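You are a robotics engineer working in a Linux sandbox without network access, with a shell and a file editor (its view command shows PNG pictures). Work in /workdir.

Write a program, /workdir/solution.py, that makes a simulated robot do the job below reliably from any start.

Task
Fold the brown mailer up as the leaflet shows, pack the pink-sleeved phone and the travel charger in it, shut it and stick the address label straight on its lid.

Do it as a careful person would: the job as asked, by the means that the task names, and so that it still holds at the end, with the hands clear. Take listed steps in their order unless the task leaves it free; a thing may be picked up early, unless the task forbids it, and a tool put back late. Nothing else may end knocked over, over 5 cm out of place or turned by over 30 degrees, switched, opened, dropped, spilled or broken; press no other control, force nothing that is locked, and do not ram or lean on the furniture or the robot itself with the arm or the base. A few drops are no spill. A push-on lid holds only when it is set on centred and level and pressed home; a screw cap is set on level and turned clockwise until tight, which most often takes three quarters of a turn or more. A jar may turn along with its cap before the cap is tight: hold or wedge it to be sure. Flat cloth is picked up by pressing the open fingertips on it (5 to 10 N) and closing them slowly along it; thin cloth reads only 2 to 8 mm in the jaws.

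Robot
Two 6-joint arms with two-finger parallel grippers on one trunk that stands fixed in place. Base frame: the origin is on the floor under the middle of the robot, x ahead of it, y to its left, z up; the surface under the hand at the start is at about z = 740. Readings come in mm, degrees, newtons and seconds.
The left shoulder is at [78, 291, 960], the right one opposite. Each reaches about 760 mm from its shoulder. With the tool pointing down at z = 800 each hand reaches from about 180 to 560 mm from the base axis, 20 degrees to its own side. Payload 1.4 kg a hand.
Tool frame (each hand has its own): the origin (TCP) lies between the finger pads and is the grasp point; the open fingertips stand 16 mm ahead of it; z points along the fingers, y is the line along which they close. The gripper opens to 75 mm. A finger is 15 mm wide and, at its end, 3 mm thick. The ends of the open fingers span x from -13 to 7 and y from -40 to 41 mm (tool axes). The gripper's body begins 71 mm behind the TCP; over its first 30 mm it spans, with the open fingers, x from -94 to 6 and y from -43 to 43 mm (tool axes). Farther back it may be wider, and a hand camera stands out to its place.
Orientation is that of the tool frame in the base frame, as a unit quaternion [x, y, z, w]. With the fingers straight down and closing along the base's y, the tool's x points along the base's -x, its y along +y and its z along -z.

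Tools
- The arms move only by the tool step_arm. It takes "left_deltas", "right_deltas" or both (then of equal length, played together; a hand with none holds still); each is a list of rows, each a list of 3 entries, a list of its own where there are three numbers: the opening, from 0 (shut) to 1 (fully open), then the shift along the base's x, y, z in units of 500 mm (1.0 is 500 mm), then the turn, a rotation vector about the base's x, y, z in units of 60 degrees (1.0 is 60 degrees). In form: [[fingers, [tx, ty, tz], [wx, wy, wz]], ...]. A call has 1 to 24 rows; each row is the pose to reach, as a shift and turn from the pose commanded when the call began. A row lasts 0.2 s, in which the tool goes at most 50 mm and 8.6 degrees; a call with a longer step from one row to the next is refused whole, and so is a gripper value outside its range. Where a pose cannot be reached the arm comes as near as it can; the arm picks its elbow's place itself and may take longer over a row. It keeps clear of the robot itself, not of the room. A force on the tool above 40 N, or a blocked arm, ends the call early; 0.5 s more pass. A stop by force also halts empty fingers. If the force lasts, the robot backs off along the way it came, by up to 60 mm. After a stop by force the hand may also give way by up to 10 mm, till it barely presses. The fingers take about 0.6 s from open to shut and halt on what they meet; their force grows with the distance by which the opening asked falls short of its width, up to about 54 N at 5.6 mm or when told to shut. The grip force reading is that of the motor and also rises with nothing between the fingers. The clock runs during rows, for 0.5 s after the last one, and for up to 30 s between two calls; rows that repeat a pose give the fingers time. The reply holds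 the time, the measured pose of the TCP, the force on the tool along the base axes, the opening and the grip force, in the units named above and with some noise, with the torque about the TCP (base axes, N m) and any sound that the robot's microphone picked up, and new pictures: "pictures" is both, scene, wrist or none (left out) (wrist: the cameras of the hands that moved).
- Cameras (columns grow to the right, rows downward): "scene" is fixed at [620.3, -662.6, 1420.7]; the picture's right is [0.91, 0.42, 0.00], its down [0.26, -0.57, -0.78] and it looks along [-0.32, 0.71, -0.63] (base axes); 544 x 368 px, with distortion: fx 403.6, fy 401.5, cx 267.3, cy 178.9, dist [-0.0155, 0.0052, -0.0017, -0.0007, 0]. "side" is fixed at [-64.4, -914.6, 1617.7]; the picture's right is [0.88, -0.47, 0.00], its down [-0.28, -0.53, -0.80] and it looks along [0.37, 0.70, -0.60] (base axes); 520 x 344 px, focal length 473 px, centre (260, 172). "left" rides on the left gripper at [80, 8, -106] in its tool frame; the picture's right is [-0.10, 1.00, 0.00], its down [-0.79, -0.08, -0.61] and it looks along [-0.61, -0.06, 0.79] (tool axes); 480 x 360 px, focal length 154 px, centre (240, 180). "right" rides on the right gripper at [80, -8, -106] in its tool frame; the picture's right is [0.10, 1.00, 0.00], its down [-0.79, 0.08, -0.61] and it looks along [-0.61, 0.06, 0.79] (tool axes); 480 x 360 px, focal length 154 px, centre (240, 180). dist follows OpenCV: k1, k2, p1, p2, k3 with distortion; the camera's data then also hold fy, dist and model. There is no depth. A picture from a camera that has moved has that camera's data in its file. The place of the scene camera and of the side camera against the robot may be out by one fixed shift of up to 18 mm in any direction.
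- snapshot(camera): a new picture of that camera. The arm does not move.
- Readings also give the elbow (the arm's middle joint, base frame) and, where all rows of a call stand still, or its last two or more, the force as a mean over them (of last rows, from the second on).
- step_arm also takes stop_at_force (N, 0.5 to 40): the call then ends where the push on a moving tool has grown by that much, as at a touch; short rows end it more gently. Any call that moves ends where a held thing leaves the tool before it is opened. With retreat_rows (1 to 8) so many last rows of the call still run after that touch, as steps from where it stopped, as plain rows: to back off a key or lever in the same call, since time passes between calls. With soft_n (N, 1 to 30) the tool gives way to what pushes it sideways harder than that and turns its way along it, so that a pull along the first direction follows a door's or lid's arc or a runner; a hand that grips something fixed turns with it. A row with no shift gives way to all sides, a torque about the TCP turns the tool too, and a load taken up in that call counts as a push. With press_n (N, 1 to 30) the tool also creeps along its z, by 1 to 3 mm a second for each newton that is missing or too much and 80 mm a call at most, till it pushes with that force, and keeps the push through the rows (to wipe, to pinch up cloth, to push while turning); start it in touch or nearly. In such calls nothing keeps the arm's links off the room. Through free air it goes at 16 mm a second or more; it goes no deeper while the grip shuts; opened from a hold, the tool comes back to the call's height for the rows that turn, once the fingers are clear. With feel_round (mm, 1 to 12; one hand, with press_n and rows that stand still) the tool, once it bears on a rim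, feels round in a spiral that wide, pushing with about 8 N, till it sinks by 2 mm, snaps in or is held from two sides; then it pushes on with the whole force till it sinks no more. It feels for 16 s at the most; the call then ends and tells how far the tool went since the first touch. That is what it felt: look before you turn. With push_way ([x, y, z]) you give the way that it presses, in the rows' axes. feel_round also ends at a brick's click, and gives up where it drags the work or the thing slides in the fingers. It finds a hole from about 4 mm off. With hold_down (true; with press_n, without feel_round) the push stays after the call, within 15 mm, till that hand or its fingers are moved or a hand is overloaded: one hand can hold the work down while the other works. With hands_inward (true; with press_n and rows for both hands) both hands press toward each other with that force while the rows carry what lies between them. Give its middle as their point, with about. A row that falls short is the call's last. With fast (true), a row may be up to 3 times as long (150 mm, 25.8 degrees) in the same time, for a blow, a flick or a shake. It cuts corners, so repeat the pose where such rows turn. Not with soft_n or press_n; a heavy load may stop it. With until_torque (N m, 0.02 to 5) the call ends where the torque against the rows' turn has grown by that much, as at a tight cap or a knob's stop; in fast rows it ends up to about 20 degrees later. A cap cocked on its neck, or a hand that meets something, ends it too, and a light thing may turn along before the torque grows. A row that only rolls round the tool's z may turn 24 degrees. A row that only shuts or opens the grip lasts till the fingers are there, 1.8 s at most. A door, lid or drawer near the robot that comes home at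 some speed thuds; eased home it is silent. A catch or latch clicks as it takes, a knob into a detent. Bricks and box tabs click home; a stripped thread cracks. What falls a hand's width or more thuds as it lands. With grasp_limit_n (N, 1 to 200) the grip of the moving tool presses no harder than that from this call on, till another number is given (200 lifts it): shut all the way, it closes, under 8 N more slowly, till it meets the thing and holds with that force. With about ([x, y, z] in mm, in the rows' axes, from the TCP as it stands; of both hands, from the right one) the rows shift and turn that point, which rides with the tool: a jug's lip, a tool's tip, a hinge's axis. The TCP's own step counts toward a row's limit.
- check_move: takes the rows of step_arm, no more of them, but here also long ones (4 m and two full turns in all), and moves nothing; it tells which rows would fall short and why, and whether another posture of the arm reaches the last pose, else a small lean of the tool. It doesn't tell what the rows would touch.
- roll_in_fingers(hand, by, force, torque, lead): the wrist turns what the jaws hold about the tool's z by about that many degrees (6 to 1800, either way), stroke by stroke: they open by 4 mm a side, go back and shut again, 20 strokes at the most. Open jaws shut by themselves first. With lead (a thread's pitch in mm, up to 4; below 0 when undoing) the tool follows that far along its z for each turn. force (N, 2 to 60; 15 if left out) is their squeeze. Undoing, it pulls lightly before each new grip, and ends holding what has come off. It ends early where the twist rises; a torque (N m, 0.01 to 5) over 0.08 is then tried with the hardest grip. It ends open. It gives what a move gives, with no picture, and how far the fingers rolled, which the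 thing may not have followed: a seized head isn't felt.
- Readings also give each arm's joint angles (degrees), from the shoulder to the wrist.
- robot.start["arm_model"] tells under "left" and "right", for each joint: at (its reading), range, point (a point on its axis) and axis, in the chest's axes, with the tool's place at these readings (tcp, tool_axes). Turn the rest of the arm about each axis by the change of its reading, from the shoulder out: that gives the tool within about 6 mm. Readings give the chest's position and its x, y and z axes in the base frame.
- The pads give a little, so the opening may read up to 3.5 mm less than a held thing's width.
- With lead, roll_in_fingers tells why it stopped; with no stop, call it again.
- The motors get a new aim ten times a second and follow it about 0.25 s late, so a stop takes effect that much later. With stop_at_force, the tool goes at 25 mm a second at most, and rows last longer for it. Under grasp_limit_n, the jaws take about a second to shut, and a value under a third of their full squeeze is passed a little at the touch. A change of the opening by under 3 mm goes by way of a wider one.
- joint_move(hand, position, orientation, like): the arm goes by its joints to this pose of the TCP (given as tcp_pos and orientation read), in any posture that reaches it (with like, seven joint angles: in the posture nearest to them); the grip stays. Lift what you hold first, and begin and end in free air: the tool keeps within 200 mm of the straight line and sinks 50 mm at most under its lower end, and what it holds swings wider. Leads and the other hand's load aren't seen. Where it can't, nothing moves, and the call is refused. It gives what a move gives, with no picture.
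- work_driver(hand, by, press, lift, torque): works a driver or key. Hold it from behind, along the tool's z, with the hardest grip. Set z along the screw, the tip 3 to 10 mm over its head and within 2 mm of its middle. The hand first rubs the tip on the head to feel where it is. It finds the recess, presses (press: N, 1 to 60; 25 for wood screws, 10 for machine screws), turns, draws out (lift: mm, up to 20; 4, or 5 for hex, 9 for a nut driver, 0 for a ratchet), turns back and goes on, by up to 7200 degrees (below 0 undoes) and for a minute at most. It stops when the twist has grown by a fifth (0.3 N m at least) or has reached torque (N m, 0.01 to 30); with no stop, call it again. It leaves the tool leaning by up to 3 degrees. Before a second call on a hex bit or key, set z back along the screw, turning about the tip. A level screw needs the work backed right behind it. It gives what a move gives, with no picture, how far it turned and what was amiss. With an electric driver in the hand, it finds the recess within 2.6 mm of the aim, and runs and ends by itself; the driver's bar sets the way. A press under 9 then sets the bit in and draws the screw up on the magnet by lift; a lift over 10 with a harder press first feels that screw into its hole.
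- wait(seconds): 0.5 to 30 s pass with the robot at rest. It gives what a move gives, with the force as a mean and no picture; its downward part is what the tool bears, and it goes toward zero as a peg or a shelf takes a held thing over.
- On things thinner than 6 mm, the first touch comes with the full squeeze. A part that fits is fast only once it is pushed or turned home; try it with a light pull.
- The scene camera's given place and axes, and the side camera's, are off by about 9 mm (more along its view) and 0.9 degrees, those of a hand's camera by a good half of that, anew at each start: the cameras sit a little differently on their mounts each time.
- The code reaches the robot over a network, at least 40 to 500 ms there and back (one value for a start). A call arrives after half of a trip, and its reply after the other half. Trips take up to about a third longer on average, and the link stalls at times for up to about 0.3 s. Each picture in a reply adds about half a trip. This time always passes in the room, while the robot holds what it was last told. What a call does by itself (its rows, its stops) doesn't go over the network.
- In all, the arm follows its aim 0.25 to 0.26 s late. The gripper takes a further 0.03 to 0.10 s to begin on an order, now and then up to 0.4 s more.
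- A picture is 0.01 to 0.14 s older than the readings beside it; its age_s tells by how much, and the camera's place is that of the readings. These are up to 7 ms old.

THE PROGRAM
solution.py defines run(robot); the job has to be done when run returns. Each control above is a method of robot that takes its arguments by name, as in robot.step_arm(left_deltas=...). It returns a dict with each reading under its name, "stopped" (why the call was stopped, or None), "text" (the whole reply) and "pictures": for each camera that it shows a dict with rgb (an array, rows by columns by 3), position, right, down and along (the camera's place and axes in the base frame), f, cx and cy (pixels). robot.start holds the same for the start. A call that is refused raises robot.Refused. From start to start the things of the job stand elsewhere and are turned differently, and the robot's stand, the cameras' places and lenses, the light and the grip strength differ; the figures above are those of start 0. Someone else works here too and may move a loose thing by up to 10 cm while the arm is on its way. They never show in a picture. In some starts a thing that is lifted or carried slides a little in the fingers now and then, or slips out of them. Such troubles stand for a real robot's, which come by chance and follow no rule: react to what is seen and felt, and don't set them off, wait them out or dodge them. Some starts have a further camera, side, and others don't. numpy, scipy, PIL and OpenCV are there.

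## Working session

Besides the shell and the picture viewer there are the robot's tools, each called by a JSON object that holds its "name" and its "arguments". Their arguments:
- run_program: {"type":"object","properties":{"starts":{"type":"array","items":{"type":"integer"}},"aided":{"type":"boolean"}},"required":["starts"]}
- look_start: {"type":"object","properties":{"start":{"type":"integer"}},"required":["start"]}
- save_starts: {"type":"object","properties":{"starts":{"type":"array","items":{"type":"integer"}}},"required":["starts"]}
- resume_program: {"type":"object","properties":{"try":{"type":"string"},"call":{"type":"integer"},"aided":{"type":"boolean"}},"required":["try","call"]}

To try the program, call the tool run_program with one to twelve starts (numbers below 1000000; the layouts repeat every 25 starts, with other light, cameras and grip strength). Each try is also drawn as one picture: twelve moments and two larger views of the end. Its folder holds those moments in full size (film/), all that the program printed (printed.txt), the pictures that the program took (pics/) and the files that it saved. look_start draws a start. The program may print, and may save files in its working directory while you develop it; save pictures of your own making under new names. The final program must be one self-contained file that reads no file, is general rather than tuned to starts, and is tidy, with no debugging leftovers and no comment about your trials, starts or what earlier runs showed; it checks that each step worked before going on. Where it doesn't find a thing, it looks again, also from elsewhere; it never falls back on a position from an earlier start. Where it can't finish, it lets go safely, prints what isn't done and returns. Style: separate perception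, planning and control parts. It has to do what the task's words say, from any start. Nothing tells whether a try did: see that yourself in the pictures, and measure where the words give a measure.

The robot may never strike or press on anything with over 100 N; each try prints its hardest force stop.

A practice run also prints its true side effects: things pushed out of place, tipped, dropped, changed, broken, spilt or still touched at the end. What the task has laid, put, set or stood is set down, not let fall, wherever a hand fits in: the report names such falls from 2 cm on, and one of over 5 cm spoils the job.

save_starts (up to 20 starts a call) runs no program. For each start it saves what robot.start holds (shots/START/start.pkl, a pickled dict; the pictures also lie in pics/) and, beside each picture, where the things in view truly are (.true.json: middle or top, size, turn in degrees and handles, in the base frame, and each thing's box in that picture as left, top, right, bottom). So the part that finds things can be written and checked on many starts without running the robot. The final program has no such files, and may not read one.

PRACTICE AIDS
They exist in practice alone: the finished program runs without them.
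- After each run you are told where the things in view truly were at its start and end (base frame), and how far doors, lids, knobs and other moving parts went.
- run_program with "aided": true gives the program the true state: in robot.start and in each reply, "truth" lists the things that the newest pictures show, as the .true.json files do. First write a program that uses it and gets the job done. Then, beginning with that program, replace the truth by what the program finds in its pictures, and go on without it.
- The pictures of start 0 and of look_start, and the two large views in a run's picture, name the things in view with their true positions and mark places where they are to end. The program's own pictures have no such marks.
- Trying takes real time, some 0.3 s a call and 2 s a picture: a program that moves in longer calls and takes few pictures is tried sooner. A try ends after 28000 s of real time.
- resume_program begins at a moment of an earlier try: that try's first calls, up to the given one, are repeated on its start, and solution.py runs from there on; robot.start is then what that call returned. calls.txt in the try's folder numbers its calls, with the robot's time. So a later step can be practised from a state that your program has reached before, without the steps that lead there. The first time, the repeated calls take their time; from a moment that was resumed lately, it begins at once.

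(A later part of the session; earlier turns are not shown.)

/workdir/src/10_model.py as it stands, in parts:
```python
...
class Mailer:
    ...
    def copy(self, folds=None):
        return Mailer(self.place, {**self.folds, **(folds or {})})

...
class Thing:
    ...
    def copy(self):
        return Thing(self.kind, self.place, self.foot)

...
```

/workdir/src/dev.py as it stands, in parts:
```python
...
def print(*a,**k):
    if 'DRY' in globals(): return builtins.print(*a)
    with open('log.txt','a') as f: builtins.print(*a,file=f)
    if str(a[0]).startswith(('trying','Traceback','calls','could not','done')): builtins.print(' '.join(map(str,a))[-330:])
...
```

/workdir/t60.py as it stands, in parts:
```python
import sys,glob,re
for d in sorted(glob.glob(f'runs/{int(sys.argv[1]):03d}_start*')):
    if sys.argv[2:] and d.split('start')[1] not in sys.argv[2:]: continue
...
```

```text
truly, parts that move: brown mailer right lid wing turns from 90 (shut) to 0 (open) degrees: 0 at the start, -9.6 to 172 on the way, 91.1 at the end; brown mailer right inner wall turns from 90 (shut) to 0 (open) degrees: -0 at the start, -0 to 111.6 on the way, 94.5 at the end; brown mailer right wall top turns from 90 (shut) to 0 (open) degrees: -0 at the start, -0 to 97.3 on the way, 84.7 at the end; brown mailer right front ear turns from 90 (shut) to 0 (open) degrees: -0 at the start, -51 to 172 on the way, 89.5 at the end; brown mailer right back ear turns from 90 (shut) to 0 (open) degrees: 0 at the start, -32.5 to 172 on the way, 89.5 at the end; brown mailer right outer wall turns from 90 (shut) to 0 (open) degrees: -0 at the start, -3.2 to 90.4 on the way, 89.5 at the end; brown mailer lid turns from 90 (shut) to 0 (open) degrees: -0 at the start, -3.7 to 93.7 on the way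, 91.1 at the end; brown mailer tuck flap turns from 90 (shut) to 0 (open) degrees: -0 at the start, -0.9 to 114.9 on the way, 88.5 at the end
The mailer is folded, packed, shut and labelled.

start 131: the program ran to its end; ended at 1262 s after 557 calls; force stops 0; side effects: none; picture: runs/094_start131/film.png
truly, at the start (base frame, mm): brown mailer middle [521.0, -64.0, 741.0], turned 38.0 degrees; pink-sleeved phone middle [535.0, 202.0, 748.0], turned 153.0 degrees; brown mailer inside top [518.0, -61.0, 743.0], turned 38.0 degrees; travel charger middle [451.0, 310.0, 749.0], turned 8.0 degrees; address label middle [435.0, -446.0, 815.0], turned -85.0 degrees; brown mailer left back ear middle [374.0, -70.0, 741.0], turned to 0.0 degrees (shut 90.0, open 0.0); brown mailer left inner wall middle [369.0, -181.0, 741.0], turned to 0.0 degrees (shut 90.0, open 0.0); brown mailer left wall top middle [394.0, -162.0, 741.0], turned to 0.0 degrees (shut 90.0, open 0.0); brown mailer left outer wall middle [419.0, -142.0, 741.0], turned to -0.0 degrees (shut 90.0, open 0.0); brown mailer left lid wing middle [331.0, 5.0, 741.0], turned to 0.0 degrees (shut 90.0, open 0.0); brown mailer left front ear middle [477.0, -204.0, 741.0], turned to -0.0 degrees (shut 90.0, open 0.0); brown mailer back wall middle [468.0, 4.0, 741.0], turned to -0.0 degrees (shut 90.0, open 0.0); brown mailer tuck flap middle [368.0, 134.0, 741.0], turned to -0.0 degrees (shut 90.0, open 0.0); brown mailer lid middle [417.0, 70.0, 741.0], turned to -0.0 degrees (shut 90.0, open 0.0); brown mailer front wall middle [573.0, -132.0, 741.0], turned to 0.0 degrees (shut 90.0, open 0.0); brown mailer right lid wing middle [502.0, 137.0, 741.0], turned to 0.0 degrees (shut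 90.0, open 0.0)
truly, at the end (base frame, mm): brown mailer middle [396.0, 18.0, 741.0], turned -64.0 degrees; pink-sleeved phone middle [396.0, 17.0, 751.0], turned 116.0 degrees; brown mailer inside top [400.0, 20.0, 743.0], turned -64.0 degrees; travel charger middle [397.0, 15.0, 769.0], turned -64.0 degrees; address label middle [403.0, -3.0, 799.0], turned -65.0 degrees; brown mailer left wall top middle [355.0, 104.0, 800.0], turned to 84.6 degrees (shut 90.0, open 0.0); brown mailer left back ear middle [383.0, 117.0, 769.0], turned to 89.5 degrees (shut 90.0, open 0.0); brown mailer left outer wall middle [354.0, 107.0, 771.0], turned to 89.5 degrees (shut 90.0, open 0.0); brown mailer right front ear middle [409.0, -81.0, 770.0], turned to 89.5 degrees (shut 90.0, open 0.0); brown mailer right wall top middle [438.0, -68.0, 800.0], turned to 84.3 degrees (shut 90.0, open 0.0); brown mailer left inner wall middle [357.0, 100.0, 772.0], turned to 94.7 degrees (shut 90.0, open 0.0); brown mailer left lid wing middle [359.0, 96.0, 776.0], turned to 91.2 degrees (shut 90.0, open 0.0); brown mailer left front ear middle [326.0, 90.0, 770.0], turned to 89.5 degrees (shut 90.0, open 0.0); brown mailer right outer wall middle [439.0, -71.0, 771.0], turned to 89.5 degrees (shut 90.0, open 0.0); brown mailer right lid wing middle [434.0, -60.0, 776.0], turned to 91.5 degrees (shut 90.0, open 0.0); brown mailer right inner wall middle [436.0, -64.0, 772.0], turned to 94.9 degrees (shut 90.0, open 0.0)
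truly, parts that move: brown mailer left back ear turns from 90 (shut) to 0 (open) degrees: 0 at the start, -43.3 to 172 on the way, 89.5 at the end; brown mailer left inner wall turns from 90 (shut) to 0 (open) degrees: 0 at the start, 0 to 111.9 on the way, 94.7 at the end; brown mailer left wall top turns from 90 (shut) to 0 (open) degrees: 0 at the start, 0 to 98.2 on the way, 84.6 at the end; brown mailer left outer wall turns from 90 (shut) to 0 (open) degrees: -0 at the start, -0.2 to 90.5 on the way, 89.5 at the end; brown mailer left lid wing turns from 90 (shut) to 0 (open) degrees: 0 at the start, -1.5 to 172 on the way, 91.2 at the end; brown mailer left front ear turns from 90 (shut) to 0 (open) degrees: -0 at the start, -55 to 172 on the way, 89.5 at the end; brown mailer back wall turns from 90 (shut) to 0 (open) degrees: -0 at the start, -0 to 153 on the way, 91.3 at the end; brown mailer tuck flap turns from 90 (shut) to 0 (open) degrees: -0 at the start, -0.5 to 114.6 on the way, 88.5 at the end
The mailer is folded, packed, shut and labelled.

start 132: the program ran to its end; ended at 1262 s after 674 calls; force stops 0; side effects: none; picture: runs/094_start132/film.png
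truly, at the start (base frame, mm): brown mailer middle [478.0, 49.0, 741.0], turned 179.0 degrees; pink-sleeved phone middle [341.0, 196.0, 748.0], turned 43.0 degrees; brown mailer inside top [478.0, 45.0, 743.0], turned 179.0 degrees; travel charger middle [361.0, 309.0, 749.0], turned -6.0 degrees; address label middle [248.0, -292.0, 815.0], turned -61.0 degrees; brown mailer right back ear middle [357.0, -34.0, 741.0], turned to 0.0 degrees (shut 90.0, open 0.0); brown mailer right lid wing middle [367.0, -120.0, 741.0], turned to 0.0 degrees (shut 90.0, open 0.0); brown mailer right wall top middle [318.0, 51.0, 741.0], turned to 0.0 degrees (shut 90.0, open 0.0); brown mailer right outer wall middle [350.0, 51.0, 741.0], turned to -0.0 degrees (shut 90.0, open 0.0); brown mailer right inner wall middle [286.0, 51.0, 741.0], turned to 0.0 degrees (shut 90.0, open 0.0); label feeder middle [286.0, -271.0, 777.0], turned -61.0 degrees; brown mailer lid middle [475.0, -121.0, 741.0], turned to -0.0 degrees (shut 90.0, open 0.0); brown mailer back wall middle [477.0, -37.0, 741.0], turned to -0.0 degrees (shut 90.0, open 0.0); brown mailer right front ear middle [359.0, 135.0, 741.0], turned to -0.0 degrees (shut 90.0, open 0.0); brown mailer tuck flap middle [474.0, -201.0, 741.0], turned to -0.0 degrees (shut 90.0, open 0.0); brown mailer front wall middle [479.0, 134.0, 741.0], turned to 0.0 degrees (shut 90.0, open 0.0)
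truly, at the end (base frame, mm): brown mailer middle [411.0, 20.0, 741.0], turned -63.0 degrees; pink-sleeved phone middle [411.0, 21.0, 751.0], turned 117.0 degrees; brown mailer inside top [414.0, 22.0, 743.0], turned -63.0 degrees; travel charger middle [407.0, 25.0, 769.0], turned -63.0 degrees; address label middle [418.0, 2.0, 799.0], turned -63.0 degrees; brown mailer left wall top middle [367.0, 105.0, 800.0], turned to 84.9 degrees (shut 90.0, open 0.0); label feeder middle [286.0, -271.0, 777.0], turned -61.0 degrees; brown mailer left back ear middle [395.0, 119.0, 769.0], turned to 89.5 degrees (shut 90.0, open 0.0); brown mailer left outer wall middle [365.0, 108.0, 771.0], turned to 89.5 degrees (shut 90.0, open 0.0); brown mailer right front ear middle [426.0, -79.0, 770.0], turned to 89.5 degrees (shut 90.0, open 0.0); brown mailer left lid wing middle [371.0, 98.0, 776.0], turned to 90.8 degrees (shut 90.0, open 0.0); brown mailer left inner wall middle [369.0, 102.0, 772.0], turned to 94.4 degrees (shut 90.0, open 0.0); brown mailer right wall top middle [454.0, -64.0, 800.0], turned to 84.9 degrees (shut 90.0, open 0.0); brown mailer left front ear middle [339.0, 90.0, 770.0], turned to 89.5 degrees (shut 90.0, open 0.0); brown mailer right outer wall middle [456.0, -67.0, 771.0], turned to 89.5 degrees (shut 90.0, open 0.0); brown mailer right lid wing middle [451.0, -56.0, 776.0], turned to 91.1 degrees (shut 90.0, open 0.0)
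truly, parts that move: brown mailer right back ear turns from 90 (shut) to 0 (open) degrees: 0 at the start, -39.9 to 172 on the way, 89.5 at the end; brown mailer right lid wing turns from 90 (shut) to 0 (open) degrees: 0 at the start, -8.1 to 172 on the way, 91.1 at the end; brown mailer right wall top turns from 90 (shut) to 0 (open) degrees: 0 at the start, 0 to 98.5 on the way, 84.9 at the end; brown mailer right outer wall turns from 90 (shut) to 0 (open) degrees: -0 at the start, -3.2 to 90.4 on the way, 89.5 at the end; brown mailer right inner wall turns from 90 (shut) to 0 (open) degrees: 0 at the start, 0 to 110.5 on the way, 94.3 at the end; brown mailer lid turns from 90 (shut) to 0 (open) degrees: -0 at the start, -2.9 to 92.6 on the way, 91.1 at the end; brown mailer back wall turns from 90 (shut) to 0 (open) degrees: -0 at the start, -0 to 152 on the way, 91.3 at the end; brown mailer right front ear turns from 90 (shut) to 0 (open) degrees: -0 at the start, -70.7 to 172 on the way, 89.5 at the end
trying again: a hand fell short of its goal
trying again: a hand fell short of its goal
The mailer is folded, packed, shut and labelled.

start 134: the program ran to its end; ended at 1149 s after 529 calls; force stops 0; side effects: none; picture: runs/094_start134/film.png
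truly, at the start (base frame, mm): brown mailer middle [350.0, 92.0, 741.0], turned -68.0 degrees; pink-sleeved phone middle [472.0, 356.0, 748.0], turned 17.0 degrees; brown mailer inside top [354.0, 94.0, 743.0], turned -68.0 degrees; travel charger middle [337.0, 366.0, 749.0], turned 69.0 degrees; address label middle [356.0, -334.0, 815.0], turned -77.0 degrees; brown mailer right front ear middle [317.0, -51.0, 741.0], turned to -0.0 degrees (shut 90.0, open 0.0); brown mailer left inner wall middle [277.0, 270.0, 741.0], turned to 0.0 degrees (shut 90.0, open 0.0); brown mailer left wall top middle [289.0, 240.0, 741.0], turned to 0.0 degrees (shut 90.0, open 0.0); brown mailer left back ear middle [382.0, 235.0, 741.0], turned to 0.0 degrees (shut 90.0, open 0.0); brown mailer front wall middle [271.0, 60.0, 741.0], turned to 0.0 degrees (shut 90.0, open 0.0); brown mailer left outer wall middle [302.0, 210.0, 741.0], turned to -0.0 degrees (shut 90.0, open 0.0); brown mailer right outer wall middle [398.0, -26.0, 741.0], turned to -0.0 degrees (shut 90.0, open 0.0); brown mailer right wall top middle [410.0, -56.0, 741.0], turned to 0.0 degrees (shut 90.0, open 0.0); brown mailer left lid wing middle [467.0, 257.0, 741.0], turned to 0.0 degrees (shut 90.0, open 0.0); brown mailer right inner wall middle [422.0, -85.0, 741.0], turned to 0.0 degrees (shut 90.0, open 0.0); brown mailer left front ear middle [227.0, 171.0, 741.0], turned to -0.0 degrees (shut 90.0, open 0.0)
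truly, at the end (base frame, mm): brown mailer middle [402.0, 26.0, 741.0], turned -88.0 degrees; pink-sleeved phone middle [400.0, 29.0, 751.0], turned 92.0 degrees; brown mailer inside top [406.0, 26.0, 743.0], turned -88.0 degrees; address label middle [405.0, 4.0, 799.0], turned -89.0 degrees; brown mailer right wall top middle [405.0, -69.0, 800.0], turned to 85.2 degrees (shut 90.0, open 0.0); brown mailer left wall top middle [399.0, 121.0, 800.0], turned to 84.4 degrees (shut 90.0, open 0.0); brown mailer right front ear middle [373.0, -70.0, 770.0], turned to 89.5 degrees (shut 90.0, open 0.0); brown mailer right outer wall middle [405.0, -72.0, 771.0], turned to 89.5 degrees (shut 90.0, open 0.0); brown mailer right inner wall middle [405.0, -65.0, 772.0], turned to 94.1 degrees (shut 90.0, open 0.0); brown mailer right lid wing middle [405.0, -60.0, 776.0], turned to 91.4 degrees (shut 90.0, open 0.0); brown mailer left outer wall middle [399.0, 125.0, 771.0], turned to 89.5 degrees (shut 90.0, open 0.0); brown mailer left front ear middle [367.0, 120.0, 770.0], turned to 89.5 degrees (shut 90.0, open 0.0); brown mailer left inner wall middle [399.0, 117.0, 772.0], turned to 94.9 degrees (shut 90.0, open 0.0); brown mailer left lid wing middle [399.0, 113.0, 776.0], turned to 90.3 degrees (shut 90.0, open 0.0); brown mailer right back ear middle [436.0, -68.0, 769.0], turned to 89.5 degrees (shut 90.0, open 0.0); brown mailer left back ear middle [430.0, 122.0, 769.0], turned to 89.5 degrees (shut 90.0, open 0.0)
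truly, parts that move: brown mailer right front ear turns from 90 (shut) to 0 (open) degrees: -0 at the start, -62.4 to 172 on the way, 89.5 at the end; brown mailer left inner wall turns from 90 (shut) to 0 (open) degrees: 0 at the start, 0 to 110.4 on the way, 94.9 at the end; brown mailer left wall top turns from 90 (shut) to 0 (open) degrees: 0 at the start, 0 to 98.5 on the way, 84.4 at the end; brown mailer left back ear turns from 90 (shut) to 0 (open) degrees: 0 at the start, -38.9 to 172 on the way, 89.5 at the end; brown mailer front wall turns from 90 (shut) to 0 (open) degrees: 0 at the start, 0 to 156.7 on the way, 88.8 at the end; brown mailer left outer wall turns from 90 (shut) to 0 (open) degrees: -0 at the start, -0.2 to 90.4 on the way, 89.5 at the end; brown mailer right outer wall turns from 90 (shut) to 0 (open) degrees: -0 at the start, -3.1 to 90.4 on the way, 89.5 at the end; brown mailer right wall top turns from 90 (shut) to 0 (open) degrees: 0 at the start, 0 to 98.7 on the way, 85.2 at the end
The mailer is folded, packed, shut and labelled.

start 137: the program ran to its end; ended at 1216 s after 608 calls; force stops 0; side effects: none; picture: runs/094_start137/film.png
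truly, at the start (base frame, mm): brown mailer middle [508.0, -56.0, 741.0], turned 87.0 degrees; pink-sleeved phone middle [363.0, 241.0, 748.0], turned 168.0 degrees; brown mailer inside top [504.0, -56.0, 743.0], turned 87.0 degrees; travel charger middle [424.0, 139.0, 749.0], turned 139.0 degrees; address label middle [352.0, -476.0, 815.0], turned -102.0 degrees; brown mailer left lid wing middle [333.0, -156.0, 741.0], turned to 0.0 degrees (shut 90.0, open 0.0); brown mailer left back ear middle [419.0, -172.0, 741.0], turned to 0.0 degrees (shut 90.0, open 0.0); brown mailer right lid wing middle [343.0, 60.0, 741.0], turned to 0.0 degrees (shut 90.0, open 0.0); brown mailer tuck flap middle [259.0, -44.0, 741.0], turned to -0.0 degrees (shut 90.0, open 0.0); brown mailer lid middle [339.0, -48.0, 741.0], turned to -0.0 degrees (shut 90.0, open 0.0); brown mailer left wall top middle [501.0, -216.0, 741.0], turned to 0.0 degrees (shut 90.0, open 0.0); brown mailer left inner wall middle [499.0, -247.0, 741.0], turned to 0.0 degrees (shut 90.0, open 0.0); brown mailer left outer wall middle [502.0, -183.0, 741.0], turned to -0.0 degrees (shut 90.0, open 0.0); brown mailer back wall middle [423.0, -52.0, 741.0], turned to -0.0 degrees (shut 90.0, open 0.0); brown mailer right back ear middle [430.0, 68.0, 741.0], turned to 0.0 degrees (shut 90.0, open 0.0); label feeder middle [394.0, -485.0, 777.0], turned -102.0 degrees
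truly, at the end (base frame, mm): brown mailer middle [407.0, 24.0, 741.0], turned -88.0 degrees; pink-sleeved phone middle [404.0, 28.0, 751.0], turned 93.0 degrees; travel charger middle [406.0, 28.0, 769.0], turned 93.0 degrees; address label middle [408.0, 2.0, 799.0], turned -88.0 degrees; brown mailer left wall top middle [403.0, 119.0, 800.0], turned to 84.9 degrees (shut 90.0, open 0.0); brown mailer right wall top middle [411.0, -71.0, 800.0], turned to 84.6 degrees (shut 90.0, open 0.0); brown mailer left outer wall middle [403.0, 122.0, 771.0], turned to 89.5 degrees (shut 90.0, open 0.0); brown mailer left front ear middle [371.0, 117.0, 770.0], turned to 89.5 degrees (shut 90.0, open 0.0); brown mailer right front ear middle [379.0, -73.0, 770.0], turned to 89.5 degrees (shut 90.0, open 0.0); brown mailer right outer wall middle [411.0, -75.0, 771.0], turned to 89.5 degrees (shut 90.0, open 0.0); brown mailer left inner wall middle [403.0, 115.0, 772.0], turned to 94.4 degrees (shut 90.0, open 0.0); brown mailer left lid wing middle [404.0, 110.0, 776.0], turned to 91.0 degrees (shut 90.0, open 0.0); brown mailer right inner wall middle [411.0, -68.0, 772.0], turned to 94.7 degrees (shut 90.0, open 0.0); brown mailer right lid wing middle [411.0, -63.0, 776.0], turned to 90.5 degrees (shut 90.0, open 0.0); brown mailer left back ear middle [434.0, 120.0, 769.0], turned to 89.5 degrees (shut 90.0, open 0.0); brown mailer right back ear middle [442.0, -70.0, 769.0], turned to 89.5 degrees (shut 90.0, open 0.0)
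truly, parts that move: brown mailer left lid wing turns from 90 (shut) to 0 (open) degrees: 0 at the start, -0.1 to 172 on the way, 91 at the end; brown mailer left back ear turns from 90 (shut) to 0 (open) degrees: 0 at the start, -39.3 to 172 on the way, 89.5 at the end; brown mailer right lid wing turns from 90 (shut) to 0 (open) degrees: 0 at the start, -2.1 to 172 on the way, 90.5 at the end; brown mailer tuck flap turns from 90 (shut) to 0 (open) degrees: -0 at the start, -2 to 111.7 on the way, 88.5 at the end; brown mailer lid turns from 90 (shut) to 0 (open) degrees: -0 at the start, -0.7 to 93 on the way, 91.1 at the end; brown mailer left wall top turns from 90 (shut) to 0 (open) degrees: 0 at the start, 0 to 98.2 on the way, 84.9 at the end; brown mailer left inner wall turns from 90 (shut) to 0 (open) degrees: 0 at the start, 0 to 111.3 on the way, 94.4 at the end; brown mailer left outer wall turns from 90 (shut) to 0 (open) degrees: -0 at the start, -0.2 to 90.4 on the way, 89.5 at the end
trying again: the finger did not stay on the flap's edge
trying again: the finger did not stay on the flap's edge
The mailer is folded, packed, shut and labelled.

start 139: the program ran to its end; ended at 1022 s after 519 calls; force stops 0; side effects: none; picture: runs/094_start139/film.png
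truly, at the start (base frame, mm): brown mailer middle [420.0, -90.0, 741.0], turned -86.0 degrees; pink-sleeved phone middle [322.0, 374.0, 748.0], turned -86.0 degrees; brown mailer inside top [424.0, -90.0, 743.0], turned -86.0 degrees; travel charger middle [453.0, 191.0, 749.0], turned -63.0 degrees; address label middle [322.0, -439.0, 815.0], turned -91.0 degrees; brown mailer front wall middle [335.0, -96.0, 741.0], turned to 0.0 degrees (shut 90.0, open 0.0); brown mailer right front ear middle [344.0, -215.0, 741.0], turned to -0.0 degrees (shut 90.0, open 0.0); brown mailer right outer wall middle [428.0, -217.0, 741.0], turned to -0.0 degrees (shut 90.0, open 0.0); brown mailer left front ear middle [329.0, 24.0, 741.0], turned to -0.0 degrees (shut 90.0, open 0.0); brown mailer right wall top middle [430.0, -250.0, 741.0], turned to 0.0 degrees (shut 90.0, open 0.0); brown mailer left inner wall middle [408.0, 101.0, 741.0], turned to 0.0 degrees (shut 90.0, open 0.0); brown mailer left outer wall middle [412.0, 37.0, 741.0], turned to -0.0 degrees (shut 90.0, open 0.0); brown mailer right inner wall middle [432.0, -281.0, 741.0], turned to 0.0 degrees (shut 90.0, open 0.0); brown mailer left wall top middle [410.0, 69.0, 741.0], turned to 0.0 degrees (shut 90.0, open 0.0); brown mailer back wall middle [506.0, -85.0, 741.0], turned to -0.0 degrees (shut 90.0, open 0.0); brown mailer right back ear middle [512.0, -204.0, 741.0], turned to 0.0 degrees (shut 90.0, open 0.0)
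truly, at the end (base frame, mm): brown mailer middle [403.0, 15.0, 741.0], turned -65.0 degrees; pink-sleeved phone middle [401.0, 18.0, 751.0], turned -66.0 degrees; brown mailer inside top [407.0, 17.0, 743.0], turned -65.0 degrees; travel charger middle [400.0, 16.0, 769.0], turned -66.0 degrees; address label middle [416.0, -5.0, 799.0], turned -66.0 degrees; brown mailer left wall top middle [364.0, 102.0, 800.0], turned to 83.4 degrees (shut 90.0, open 0.0); brown mailer left back ear middle [392.0, 115.0, 769.0], turned to 89.5 degrees (shut 90.0, open 0.0); brown mailer right front ear middle [413.0, -85.0, 770.0], turned to 89.5 degrees (shut 90.0, open 0.0); brown mailer left outer wall middle [362.0, 105.0, 771.0], turned to 89.6 degrees (shut 90.0, open 0.0); brown mailer right wall top middle [443.0, -71.0, 800.0], turned to 84.2 degrees (shut 90.0, open 0.0); brown mailer left lid wing middle [367.0, 94.0, 776.0], turned to 90.1 degrees (shut 90.0, open 0.0); brown mailer left inner wall middle [365.0, 98.0, 772.0], turned to 95.8 degrees (shut 90.0, open 0.0); brown mailer left front ear middle [334.0, 88.0, 770.0], turned to 89.5 degrees (shut 90.0, open 0.0); brown mailer right outer wall middle [444.0, -74.0, 771.0], turned to 89.5 degrees (shut 90.0, open 0.0); brown mailer right lid wing middle [439.0, -63.0, 776.0], turned to 90.9 degrees (shut 90.0, open 0.0); brown mailer right inner wall middle [441.0, -68.0, 772.0], turned to 95.0 degrees (shut 90.0, open 0.0)
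truly, parts that move: brown mailer front wall turns from 90 (shut) to 0 (open) degrees: 0 at the start, 0 to 153.2 on the way, 89 at the end; brown mailer right front ear turns from 90 (shut) to 0 (open) degrees: -0 at the start, -51.8 to 172 on the way, 89.5 at the end; brown mailer right outer wall turns from 90 (shut) to 0 (open) degrees: -0 at the start, -3.3 to 90.4 on the way, 89.5 at the end; brown mailer left front ear turns from 90 (shut) to 0 (open) degrees: -0 at the start, -51.7 to 172 on the way, 89.5 at the end; brown mailer right wall top turns from 90 (shut) to 0 (open) degrees: 0 at the start, 0 to 93.1 on the way, 84.2 at the end; brown mailer left inner wall turns from 90 (shut) to 0 (open) degrees: 0 at the start, 0 to 111.3 on the way, 95.8 at the end; brown mailer left outer wall turns from 90 (shut) to 0 (open) degrees: -0 at the start, -0.2 to 90.5 on the way, 89.6 at the end; brown mailer right inner wall turns from 90 (shut) to 0 (open) degrees: 0 at the start, 0 to 111.1 on the way, 95 at the end
The mailer is folded, packed, shut and labelled.

start 141: the program ran to its end; ended at 1149 s after 591 calls; force stops 0; side effects: none; picture: runs/094_start141/film.png
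truly, at the start (base frame, mm): brown mailer middle [521.0, 8.0, 741.0], turned 134.0 degrees; pink-sleeved phone middle [376.0, 263.0, 748.0], turned 159.0 degrees; brown mailer inside top [518.0, 6.0, 743.0], turned 134.0 degrees; travel charger middle [549.0, 286.0, 749.0], turned -119.0 degrees; address label middle [341.0, -324.0, 815.0], turned -98.0 degrees; brown mailer right inner wall middle [386.0, 145.0, 741.0], turned to 0.0 degrees (shut 90.0, open 0.0); brown mailer right wall top middle [409.0, 123.0, 741.0], turned to 0.0 degrees (shut 90.0, open 0.0); brown mailer right front ear middle [497.0, 153.0, 741.0], turned to -0.0 degrees (shut 90.0, open 0.0); brown mailer right outer wall middle [431.0, 100.0, 741.0], turned to -0.0 degrees (shut 90.0, open 0.0); brown mailer right lid wing middle [323.0, -33.0, 741.0], turned to 0.0 degrees (shut 90.0, open 0.0); brown mailer right back ear middle [377.0, 35.0, 741.0], turned to 0.0 degrees (shut 90.0, open 0.0); brown mailer tuck flap middle [342.0, -166.0, 741.0], turned to -0.0 degrees (shut 90.0, open 0.0); brown mailer lid middle [399.0, -110.0, 741.0], turned to -0.0 degrees (shut 90.0, open 0.0); brown mailer back wall middle [459.0, -51.0, 741.0], turned to -0.0 degrees (shut 90.0, open 0.0); brown mailer front wall middle [581.0, 68.0, 741.0], turned to 0.0 degrees (shut 90.0, open 0.0); brown mailer left lid wing middle [475.0, -188.0, 741.0], turned to 0.0 degrees (shut 90.0, open 0.0)
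truly, at the end (base frame, mm): brown mailer middle [388.0, 17.0, 741.0], turned -88.0 degrees; pink-sleeved phone middle [388.0, 21.0, 751.0], turned 92.0 degrees; brown mailer inside top [392.0, 17.0, 743.0], turned -88.0 degrees; travel charger middle [389.0, 20.0, 769.0], turned 92.0 degrees; address label middle [389.0, -4.0, 799.0], turned -89.0 degrees; brown mailer left wall top middle [385.0, 112.0, 800.0], turned to 85.1 degrees (shut 90.0, open 0.0); brown mailer right wall top middle [391.0, -78.0, 800.0], turned to 84.1 degrees (shut 90.0, open 0.0); brown mailer left outer wall middle [385.0, 115.0, 771.0], turned to 89.5 degrees (shut 90.0, open 0.0); brown mailer right front ear middle [359.0, -79.0, 770.0], turned to 89.5 degrees (shut 90.0, open 0.0); brown mailer left front ear middle [353.0, 111.0, 770.0], turned to 89.5 degrees (shut 90.0, open 0.0); brown mailer right outer wall middle [391.0, -82.0, 771.0], turned to 89.5 degrees (shut 90.0, open 0.0); brown mailer left inner wall middle [385.0, 108.0, 772.0], turned to 94.1 degrees (shut 90.0, open 0.0); brown mailer left lid wing middle [386.0, 104.0, 776.0], turned to 90.6 degrees (shut 90.0, open 0.0); brown mailer right inner wall middle [391.0, -75.0, 772.0], turned to 95.2 degrees (shut 90.0, open 0.0); brown mailer right lid wing middle [391.0, -70.0, 776.0], turned to 91.1 degrees (shut 90.0, open 0.0); brown mailer left back ear middle [416.0, 113.0, 769.0], turned to 89.5 degrees (shut 90.0, open 0.0)
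truly, parts that move: brown mailer right inner wall turns from 90 (shut) to 0 (open) degrees: 0 at the start, 0 to 110.5 on the way, 95.2 at the end; brown mailer right wall top turns from 90 (shut) to 0 (open) degrees: 0 at the start, 0 to 98.2 on the way, 84.1 at the end; brown mailer right front ear turns from 90 (shut) to 0 (open) degrees: -0 at the start, -69.8 to 172 on the way, 89.5 at the end; brown mailer right outer wall turns from 90 (shut) to 0 (open) degrees: -0 at the start, -2.8 to 90.4 on the way, 89.5 at the end; brown mailer right lid wing turns from 90 (shut) to 0 (open) degrees: 0 at the start, -22.8 to 172 on the way, 91.1 at the end; brown mailer right back ear turns from 90 (shut) to 0 (open) degrees: 0 at the start, -39 to 172 on the way, 89.5 at the end; brown mailer tuck flap turns from 90 (shut) to 0 (open) degrees: -0 at the start, -1 to 121.8 on the way, 88.5 at the end; brown mailer lid turns from 90 (shut) to 0 (open) degrees: -0 at the start, -3.6 to 92.1 on the way, 91.1 at the end
trying again: the phone is not in the fingers
The mailer is folded, packed, shut and labelled.

start 144: the program ran to its end; ended at 1062 s after 529 calls; force stops 0; side effects: none; picture: runs/094_start144/film.png
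truly, at the start (base frame, mm): brown mailer middle [480.0, 66.0, 741.0], turned -152.0 degrees; pink-sleeved phone middle [331.0, 246.0, 748.0], turned 101.0 degrees; brown mailer inside top [482.0, 62.0, 743.0], turned -152.0 degrees; travel charger middle [452.0, 325.0, 749.0], turned 29.0 degrees; address label middle [294.0, -356.0, 815.0], turned -89.0 degrees; brown mailer right inner wall middle [310.0, -23.0, 741.0], turned to 0.0 degrees (shut 90.0, open 0.0); brown mailer right wall top middle [338.0, -9.0, 741.0], turned to 0.0 degrees (shut 90.0, open 0.0); brown mailer front wall middle [440.0, 141.0, 741.0], turned to 0.0 degrees (shut 90.0, open 0.0); brown mailer right back ear middle [413.0, -64.0, 741.0], turned to 0.0 degrees (shut 90.0, open 0.0); brown mailer right outer wall middle [367.0, 7.0, 741.0], turned to -0.0 degrees (shut 90.0, open 0.0); brown mailer right front ear middle [335.0, 85.0, 741.0], turned to -0.0 degrees (shut 90.0, open 0.0); brown mailer right lid wing middle [463.0, -135.0, 741.0], turned to 0.0 degrees (shut 90.0, open 0.0); brown mailer left front ear middle [547.0, 196.0, 741.0], turned to -0.0 degrees (shut 90.0, open 0.0); brown mailer back wall middle [520.0, -10.0, 741.0], turned to -0.0 degrees (shut 90.0, open 0.0); brown mailer left outer wall middle [593.0, 125.0, 741.0], turned to -0.0 degrees (shut 90.0, open 0.0); brown mailer lid middle [559.0, -84.0, 741.0], turned to -0.0 degrees (shut 90.0, open 0.0)
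truly, at the end (base frame, mm): brown mailer middle [396.0, 18.0, 741.0], turned -89.0 degrees; brown mailer inside top [400.0, 18.0, 743.0], turned -89.0 degrees; address label middle [401.0, -5.0, 799.0], turned -89.0 degrees; brown mailer right wall top middle [399.0, -77.0, 800.0], turned to 86.6 degrees (shut 90.0, open 0.0); brown mailer left wall top middle [394.0, 113.0, 800.0], turned to 84.5 degrees (shut 90.0, open 0.0); brown mailer right front ear middle [366.0, -78.0, 770.0], turned to 89.5 degrees (shut 90.0, open 0.0); brown mailer right outer wall middle [399.0, -81.0, 771.0], turned to 89.5 degrees (shut 90.0, open 0.0); brown mailer left front ear middle [362.0, 112.0, 770.0], turned to 89.5 degrees (shut 90.0, open 0.0); brown mailer left outer wall middle [394.0, 116.0, 771.0], turned to 89.5 degrees (shut 90.0, open 0.0); brown mailer right lid wing middle [399.0, -69.0, 776.0], turned to 90.8 degrees (shut 90.0, open 0.0); brown mailer right inner wall middle [399.0, -74.0, 771.0], turned to 92.6 degrees (shut 90.0, open 0.0); brown mailer left lid wing middle [395.0, 105.0, 776.0], turned to 89.9 degrees (shut 90.0, open 0.0); brown mailer left inner wall middle [394.0, 109.0, 772.0], turned to 94.8 degrees (shut 90.0, open 0.0); brown mailer right back ear middle [430.0, -77.0, 769.0], turned to 89.5 degrees (shut 90.0, open 0.0); brown mailer left back ear middle [425.0, 114.0, 769.0], turned to 89.5 degrees (shut 90.0, open 0.0); label feeder middle [337.0, -355.0, 777.0], turned -89.0 degrees
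truly, parts that move: brown mailer right inner wall turns from 90 (shut) to 0 (open) degrees: 0 at the start, 0 to 110.7 on the way, 92.6 at the end; brown mailer right wall top turns from 90 (shut) to 0 (open) degrees: 0 at the start, 0 to 97.9 on the way, 86.6 at the end; brown mailer front wall turns from 90 (shut) to 0 (open) degrees: 0 at the start, 0 to 158.2 on the way, 88.3 at the end; brown mailer right back ear turns from 90 (shut) to 0 (open) degrees: 0 at the start, -36.1 to 172 on the way, 89.5 at the end; brown mailer right outer wall turns from 90 (shut) to 0 (open) degrees: -0 at the start, -3.2 to 90.4 on the way, 89.5 at the end; brown mailer right front ear turns from 90 (shut) to 0 (open) degrees: -0 at the start, -67 to 172 on the way, 89.5 at the end; brown mailer right lid wing turns from 90 (shut) to 0 (open) degrees: 0 at the start, -8.4 to 172 on the way, 90.8 at the end; brown mailer left front ear turns from 90 (shut) to 0 (open) degrees: -0 at the start, -67 to 172 on the way, 89.5 at the end
The mailer is folded, packed, shut and labelled.

start 146: the program ran to its end; ended at 1101 s after 558 calls; force stops 0; side effects: none; picture: runs/094_start146/film.png
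truly, at the start (base frame, mm): brown mailer middle [411.0, -96.0, 741.0], turned -129.0 degrees; pink-sleeved phone middle [305.0, 146.0, 748.0], turned -111.0 degrees; brown mailer inside top [414.0, -98.0, 743.0], turned -129.0 degrees; travel charger middle [304.0, 313.0, 749.0], turned -79.0 degrees; address label middle [329.0, -454.0, 815.0], turned -59.0 degrees; brown mailer right front ear middle [270.0, -137.0, 741.0], turned to -0.0 degrees (shut 90.0, open 0.0); brown mailer right outer wall middle [331.0, -195.0, 741.0], turned to -0.0 degrees (shut 90.0, open 0.0); brown mailer right wall top middle [311.0, -220.0, 741.0], turned to 0.0 degrees (shut 90.0, open 0.0); brown mailer right inner wall middle [291.0, -245.0, 741.0], turned to 0.0 degrees (shut 90.0, open 0.0); brown mailer front wall middle [344.0, -42.0, 741.0], turned to 0.0 degrees (shut 90.0, open 0.0); brown mailer right back ear middle [402.0, -242.0, 741.0], turned to 0.0 degrees (shut 90.0, open 0.0); brown mailer left front ear middle [420.0, 51.0, 741.0], turned to -0.0 degrees (shut 90.0, open 0.0); brown mailer back wall middle [478.0, -149.0, 741.0], turned to -0.0 degrees (shut 90.0, open 0.0); brown mailer right lid wing middle [476.0, -286.0, 741.0], turned to 0.0 degrees (shut 90.0, open 0.0); label feeder middle [366.0, -432.0, 777.0], turned -59.0 degrees; brown mailer lid middle [543.0, -201.0, 741.0], turned to -0.0 degrees (shut 90.0, open 0.0)
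truly, at the end (base frame, mm): brown mailer middle [414.0, 25.0, 741.0], turned -65.0 degrees; brown mailer inside top [418.0, 27.0, 743.0], turned -65.0 degrees; travel charger middle [414.0, 27.0, 769.0], turned -66.0 degrees; address label middle [423.0, 6.0, 799.0], turned -65.0 degrees; brown mailer left wall top middle [374.0, 112.0, 800.0], turned to 83.9 degrees (shut 90.0, open 0.0); brown mailer left back ear middle [402.0, 125.0, 769.0], turned to 89.5 degrees (shut 90.0, open 0.0); brown mailer left outer wall middle [372.0, 115.0, 771.0], turned to 89.5 degrees (shut 90.0, open 0.0); brown mailer left inner wall middle [375.0, 108.0, 772.0], turned to 95.4 degrees (shut 90.0, open 0.0); brown mailer left lid wing middle [378.0, 104.0, 776.0], turned to 90.7 degrees (shut 90.0, open 0.0); brown mailer right wall top middle [454.0, -61.0, 800.0], turned to 85.2 degrees (shut 90.0, open 0.0); brown mailer right front ear middle [425.0, -74.0, 770.0], turned to 89.5 degrees (shut 90.0, open 0.0); brown mailer left front ear middle [345.0, 98.0, 770.0], turned to 89.5 degrees (shut 90.0, open 0.0); brown mailer right outer wall middle [455.0, -64.0, 771.0], turned to 89.5 degrees (shut 90.0, open 0.0); brown mailer right lid wing middle [451.0, -53.0, 776.0], turned to 91.0 degrees (shut 90.0, open 0.0); brown mailer right inner wall middle [452.0, -57.0, 772.0], turned to 94.0 degrees (shut 90.0, open 0.0); brown mailer right back ear middle [482.0, -48.0, 769.0], turned to 89.5 degrees (shut 90.0, open 0.0)
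truly, parts that move: brown mailer right front ear turns from 90 (shut) to 0 (open) degrees: -0 at the start, -46.7 to 172 on the way, 89.5 at the end; brown mailer right outer wall turns from 90 (shut) to 0 (open) degrees: -0 at the start, -3.5 to 90.4 on the way, 89.5 at the end; brown mailer right wall top turns from 90 (shut) to 0 (open) degrees: 0 at the start, 0 to 92.5 on the way, 85.2 at the end; brown mailer right inner wall turns from 90 (shut) to 0 (open) degrees: 0 at the start, 0 to 111.5 on the way, 94 at the end; brown mailer front wall turns from 90 (shut) to 0 (open) degrees: 0 at the start, 0 to 152 on the way, 89 at the end; brown mailer right back ear turns from 90 (shut) to 0 (open) degrees: 0 at the start, -31.5 to 172 on the way, 89.5 at the end; brown mailer left front ear turns from 90 (shut) to 0 (open) degrees: -0 at the start, -46.4 to 171.9 on the way, 89.5 at the end; brown mailer back wall turns from 90 (shut) to 0 (open) degrees: -0 at the start, -0 to 149.6 on the way, 91.3 at the end
The mailer is folded, packed, shut and labelled.

start 148: the program ran to its end; ended at 1051 s after 498 calls; force stops 0; side effects: none; picture: runs/094_start148/film.png
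truly, at the start (base frame, mm): brown mailer middle [364.0, 64.0, 741.0], turned -110.0 degrees; pink-sleeved phone middle [339.0, 480.0, 748.0], turned 176.0 degrees; brown mailer inside top [368.0, 62.0, 743.0], turned -110.0 degrees; travel charger middle [277.0, 317.0, 749.0], turned -107.0 degrees; address label middle [348.0, -296.0, 815.0], turned -84.0 degrees; brown mailer left front ear middle [325.0, 205.0, 741.0], turned to -0.0 degrees (shut 90.0, open 0.0); brown mailer right front ear middle [245.0, -21.0, 741.0], turned to -0.0 degrees (shut 90.0, open 0.0); brown mailer left wall top middle [418.0, 214.0, 741.0], turned to 0.0 degrees (shut 90.0, open 0.0); brown mailer left outer wall middle [407.0, 184.0, 741.0], turned to -0.0 degrees (shut 90.0, open 0.0); brown mailer right outer wall middle [322.0, -56.0, 741.0], turned to -0.0 degrees (shut 90.0, open 0.0); brown mailer right wall top middle [311.0, -87.0, 741.0], turned to 0.0 degrees (shut 90.0, open 0.0); brown mailer left inner wall middle [429.0, 244.0, 741.0], turned to 0.0 degrees (shut 90.0, open 0.0); brown mailer right inner wall middle [300.0, -117.0, 741.0], turned to 0.0 degrees (shut 90.0, open 0.0); brown mailer front wall middle [284.0, 92.0, 741.0], turned to 0.0 degrees (shut 90.0, open 0.0); brown mailer right back ear middle [404.0, -77.0, 741.0], turned to 0.0 degrees (shut 90.0, open 0.0); brown mailer left back ear middle [484.0, 148.0, 741.0], turned to 0.0 degrees (shut 90.0, open 0.0)
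truly, at the end (base frame, mm): brown mailer middle [409.0, 24.0, 741.0], turned -88.0 degrees; pink-sleeved phone middle [407.0, 29.0, 751.0], turned 93.0 degrees; brown mailer inside top [413.0, 24.0, 743.0], turned -88.0 degrees; travel charger middle [409.0, 26.0, 769.0], turned -87.0 degrees; address label middle [412.0, 1.0, 799.0], turned -88.0 degrees; brown mailer left wall top middle [405.0, 119.0, 800.0], turned to 83.7 degrees (shut 90.0, open 0.0); brown mailer right wall top middle [413.0, -72.0, 800.0], turned to 83.8 degrees (shut 90.0, open 0.0); label feeder middle [390.0, -292.0, 777.0], turned -84.0 degrees; brown mailer right front ear middle [381.0, -73.0, 770.0], turned to 89.5 degrees (shut 90.0, open 0.0); brown mailer left outer wall middle [405.0, 122.0, 771.0], turned to 89.5 degrees (shut 90.0, open 0.0); brown mailer right outer wall middle [413.0, -75.0, 771.0], turned to 89.5 degrees (shut 90.0, open 0.0); brown mailer left inner wall middle [405.0, 115.0, 772.0], turned to 95.6 degrees (shut 90.0, open 0.0); brown mailer left lid wing middle [406.0, 110.0, 776.0], turned to 91.0 degrees (shut 90.0, open 0.0); brown mailer right inner wall middle [413.0, -68.0, 772.0], turned to 95.5 degrees (shut 90.0, open 0.0); brown mailer right lid wing middle [413.0, -63.0, 776.0], turned to 91.3 degrees (shut 90.0, open 0.0); brown mailer left back ear middle [436.0, 120.0, 769.0], turned to 89.5 degrees (shut 90.0, open 0.0)
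truly, parts that move: brown mailer left front ear turns from 90 (shut) to 0 (open) degrees: -0 at the start, -55.3 to 172 on the way, 89.5 at the end; brown mailer right front ear turns from 90 (shut) to 0 (open) degrees: -0 at the start, -55.4 to 172 on the way, 89.5 at the end; brown mailer left wall top turns from 90 (shut) to 0 (open) degrees: 0 at the start, 0 to 89 on the way, 83.7 at the end; brown mailer left outer wall turns from 90 (shut) to 0 (open) degrees: -0 at the start, -0.2 to 90.5 on the way, 89.5 at the end; brown mailer right outer wall turns from 90 (shut) to 0 (open) degrees: -0 at the start, -4.7 to 90.4 on the way, 89.5 at the end; brown mailer right wall top turns from 90 (shut) to 0 (open) degrees: 0 at the start, 0 to 94.2 on the way, 83.8 at the end; brown mailer left inner wall turns from 90 (shut) to 0 (open) degrees: 0 at the start, 0 to 112.4 on the way, 95.6 at the end; brown mailer right inner wall turns from 90 (shut) to 0 (open) degrees: 0 at the start, 0 to 111.9 on the way, 95.5 at the end
The mailer is folded, packed, shut and labelled.
```

View /workdir/runs/094_start144/film.png

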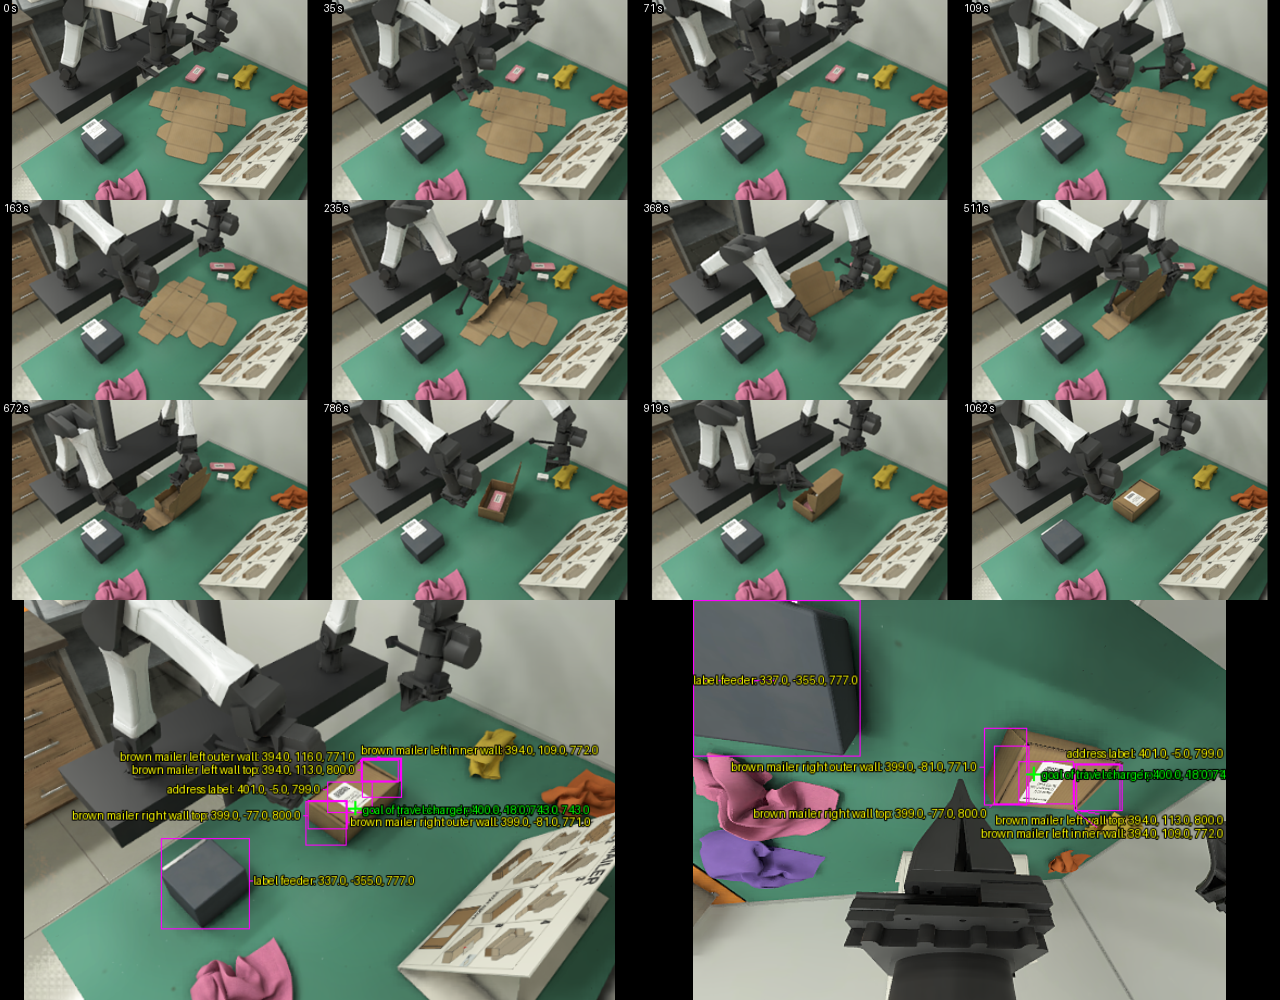

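```bash
cd /workdir; ls runs/094_start144 runs/094_start144/film; ls runs/094_start144/pics | tail -40; python3 - <<'E'
import numpy as np
d={125:((397,23,-88),(400,1,-89)),127:((399,24,-88),(395,2,-88)),129:((396,18,-88),(397,1,-88)),131:((396,18,-64),(403,-3,-65)),132:((411,20,-63),(418,2,-63)),134:((402,26,-88),(405,4,-89)),137:((407,24,-88),(408,2,-88)),139:((403,15,-65),(416,-5,-66)),141:((388,17,-88),(389,-4,-89)),144:((396,18,-89),(401,-5,-89)),146:((414,25,-65),(423,6,-65)),148:((409,24,-88),(412,1,-88))}
for s,(b,l) in d.items():
    a=np.radians(b[2]);x=np.subtract(l,b)
    print(s,'u %.1f v %.1f turn %d'%(x[0]*np.cos(a)+x[1]*np.sin(a),-x[0]*np.sin(a)+x[1]*np.cos(a),x[2]))
E
```

```text
runs/094_start144:
calls.txt
film
film.png
pics
printed.txt
solution.py

runs/094_start144/film:
00_0s.png
01_35s.png
02_71s.png
03_109s.png
04_163s.png
05_235s.png
06_368s.png
07_511s.png
08_672s.png
09_786s.png
10_919s.png
11_1062s.png
464_left.json
464_left.png
467_left.json
467_left.png
468_right.json
468_right.png
476_left.json
476_left.png
477_right.json
477_right.png
492_left.json
492_left.png
493_right.json
493_right.png
507_left.json
507_left.png
508_right.json
508_right.png
532_left.json
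532_left.png
533_right.json
533_right.png
536_right.json
536_right.png
540_right.json
540_right.png
550_right.json
550_right.png
565_left.json
565_left.png
566_right.json
566_right.png
567_left.json
567_left.png
568_right.json
568_right.png
583_left.json
583_left.png
584_right.json
584_right.png
125 u 22.1 v 2.2 turn -1
127 u 21.8 v -4.8 turn 0
129 u 17.0 v 0.4 turn 0
131 u 21.9 v -2.9 turn -1
132 u 19.2 v -1.9 turn 0
134 u 22.1 v 2.2 turn -1
137 u 22.0 v 0.2 turn 0
139 u 23.6 v 3.3 turn -1
141 u 21.0 v 0.3 turn -1
144 u 23.1 v 4.6 turn 0
146 u 21.0 v 0.1 turn 0
148 u 23.1 v 2.2 turn 0
```

```bash
cd /workdir && cat > ends.py <<'E'
import sys,glob,cv2,numpy as np
# ends.py RUN: last right+left pictures of each start
ds=sorted(glob.glob(f'runs/{int(sys.argv[1]):03d}_start*'));ims=[]
for d in ds:
    for h in ('right','left'):
        p=sorted(glob.glob(d+f'/pics/*_{h}.png'))[-1];im=cv2.imread(p)
        im=im[60:240,230:450] if h=='right' else im[60:240,30:250]
        im=im.copy();cv2.putText(im,d.split('start')[1],(2,14),0,.5,(0,255,255),1);ims.append(im)
while len(ims)%6: ims.append(ims[0]*0)
cv2.imwrite('v/ends%s.png'%sys.argv[1],np.vstack([np.hstack(ims[i:i+6]) for i in range(0,len(ims),6)]))
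E
python3 ends.py 94; python3 - <<'E'
import glob,cv2,numpy as np
ims=[]
for s in (134,144,146):
    ps=sorted(glob.glob(f'/workdir/runs/094_start{s}/pics/*_left.png'))
    k=-9 if s!=146 else -10
    print(s,ps[k]);ims.append(cv2.imread(ps[k]))
cv2.imwrite('/workdir/v/packed94.png',np.hstack(ims))
E
```

```text
134 /workdir/runs/094_start134/pics/467_left.png
144 /workdir/runs/094_start144/pics/464_left.png
146 /workdir/runs/094_start146/pics/485_left.png
```

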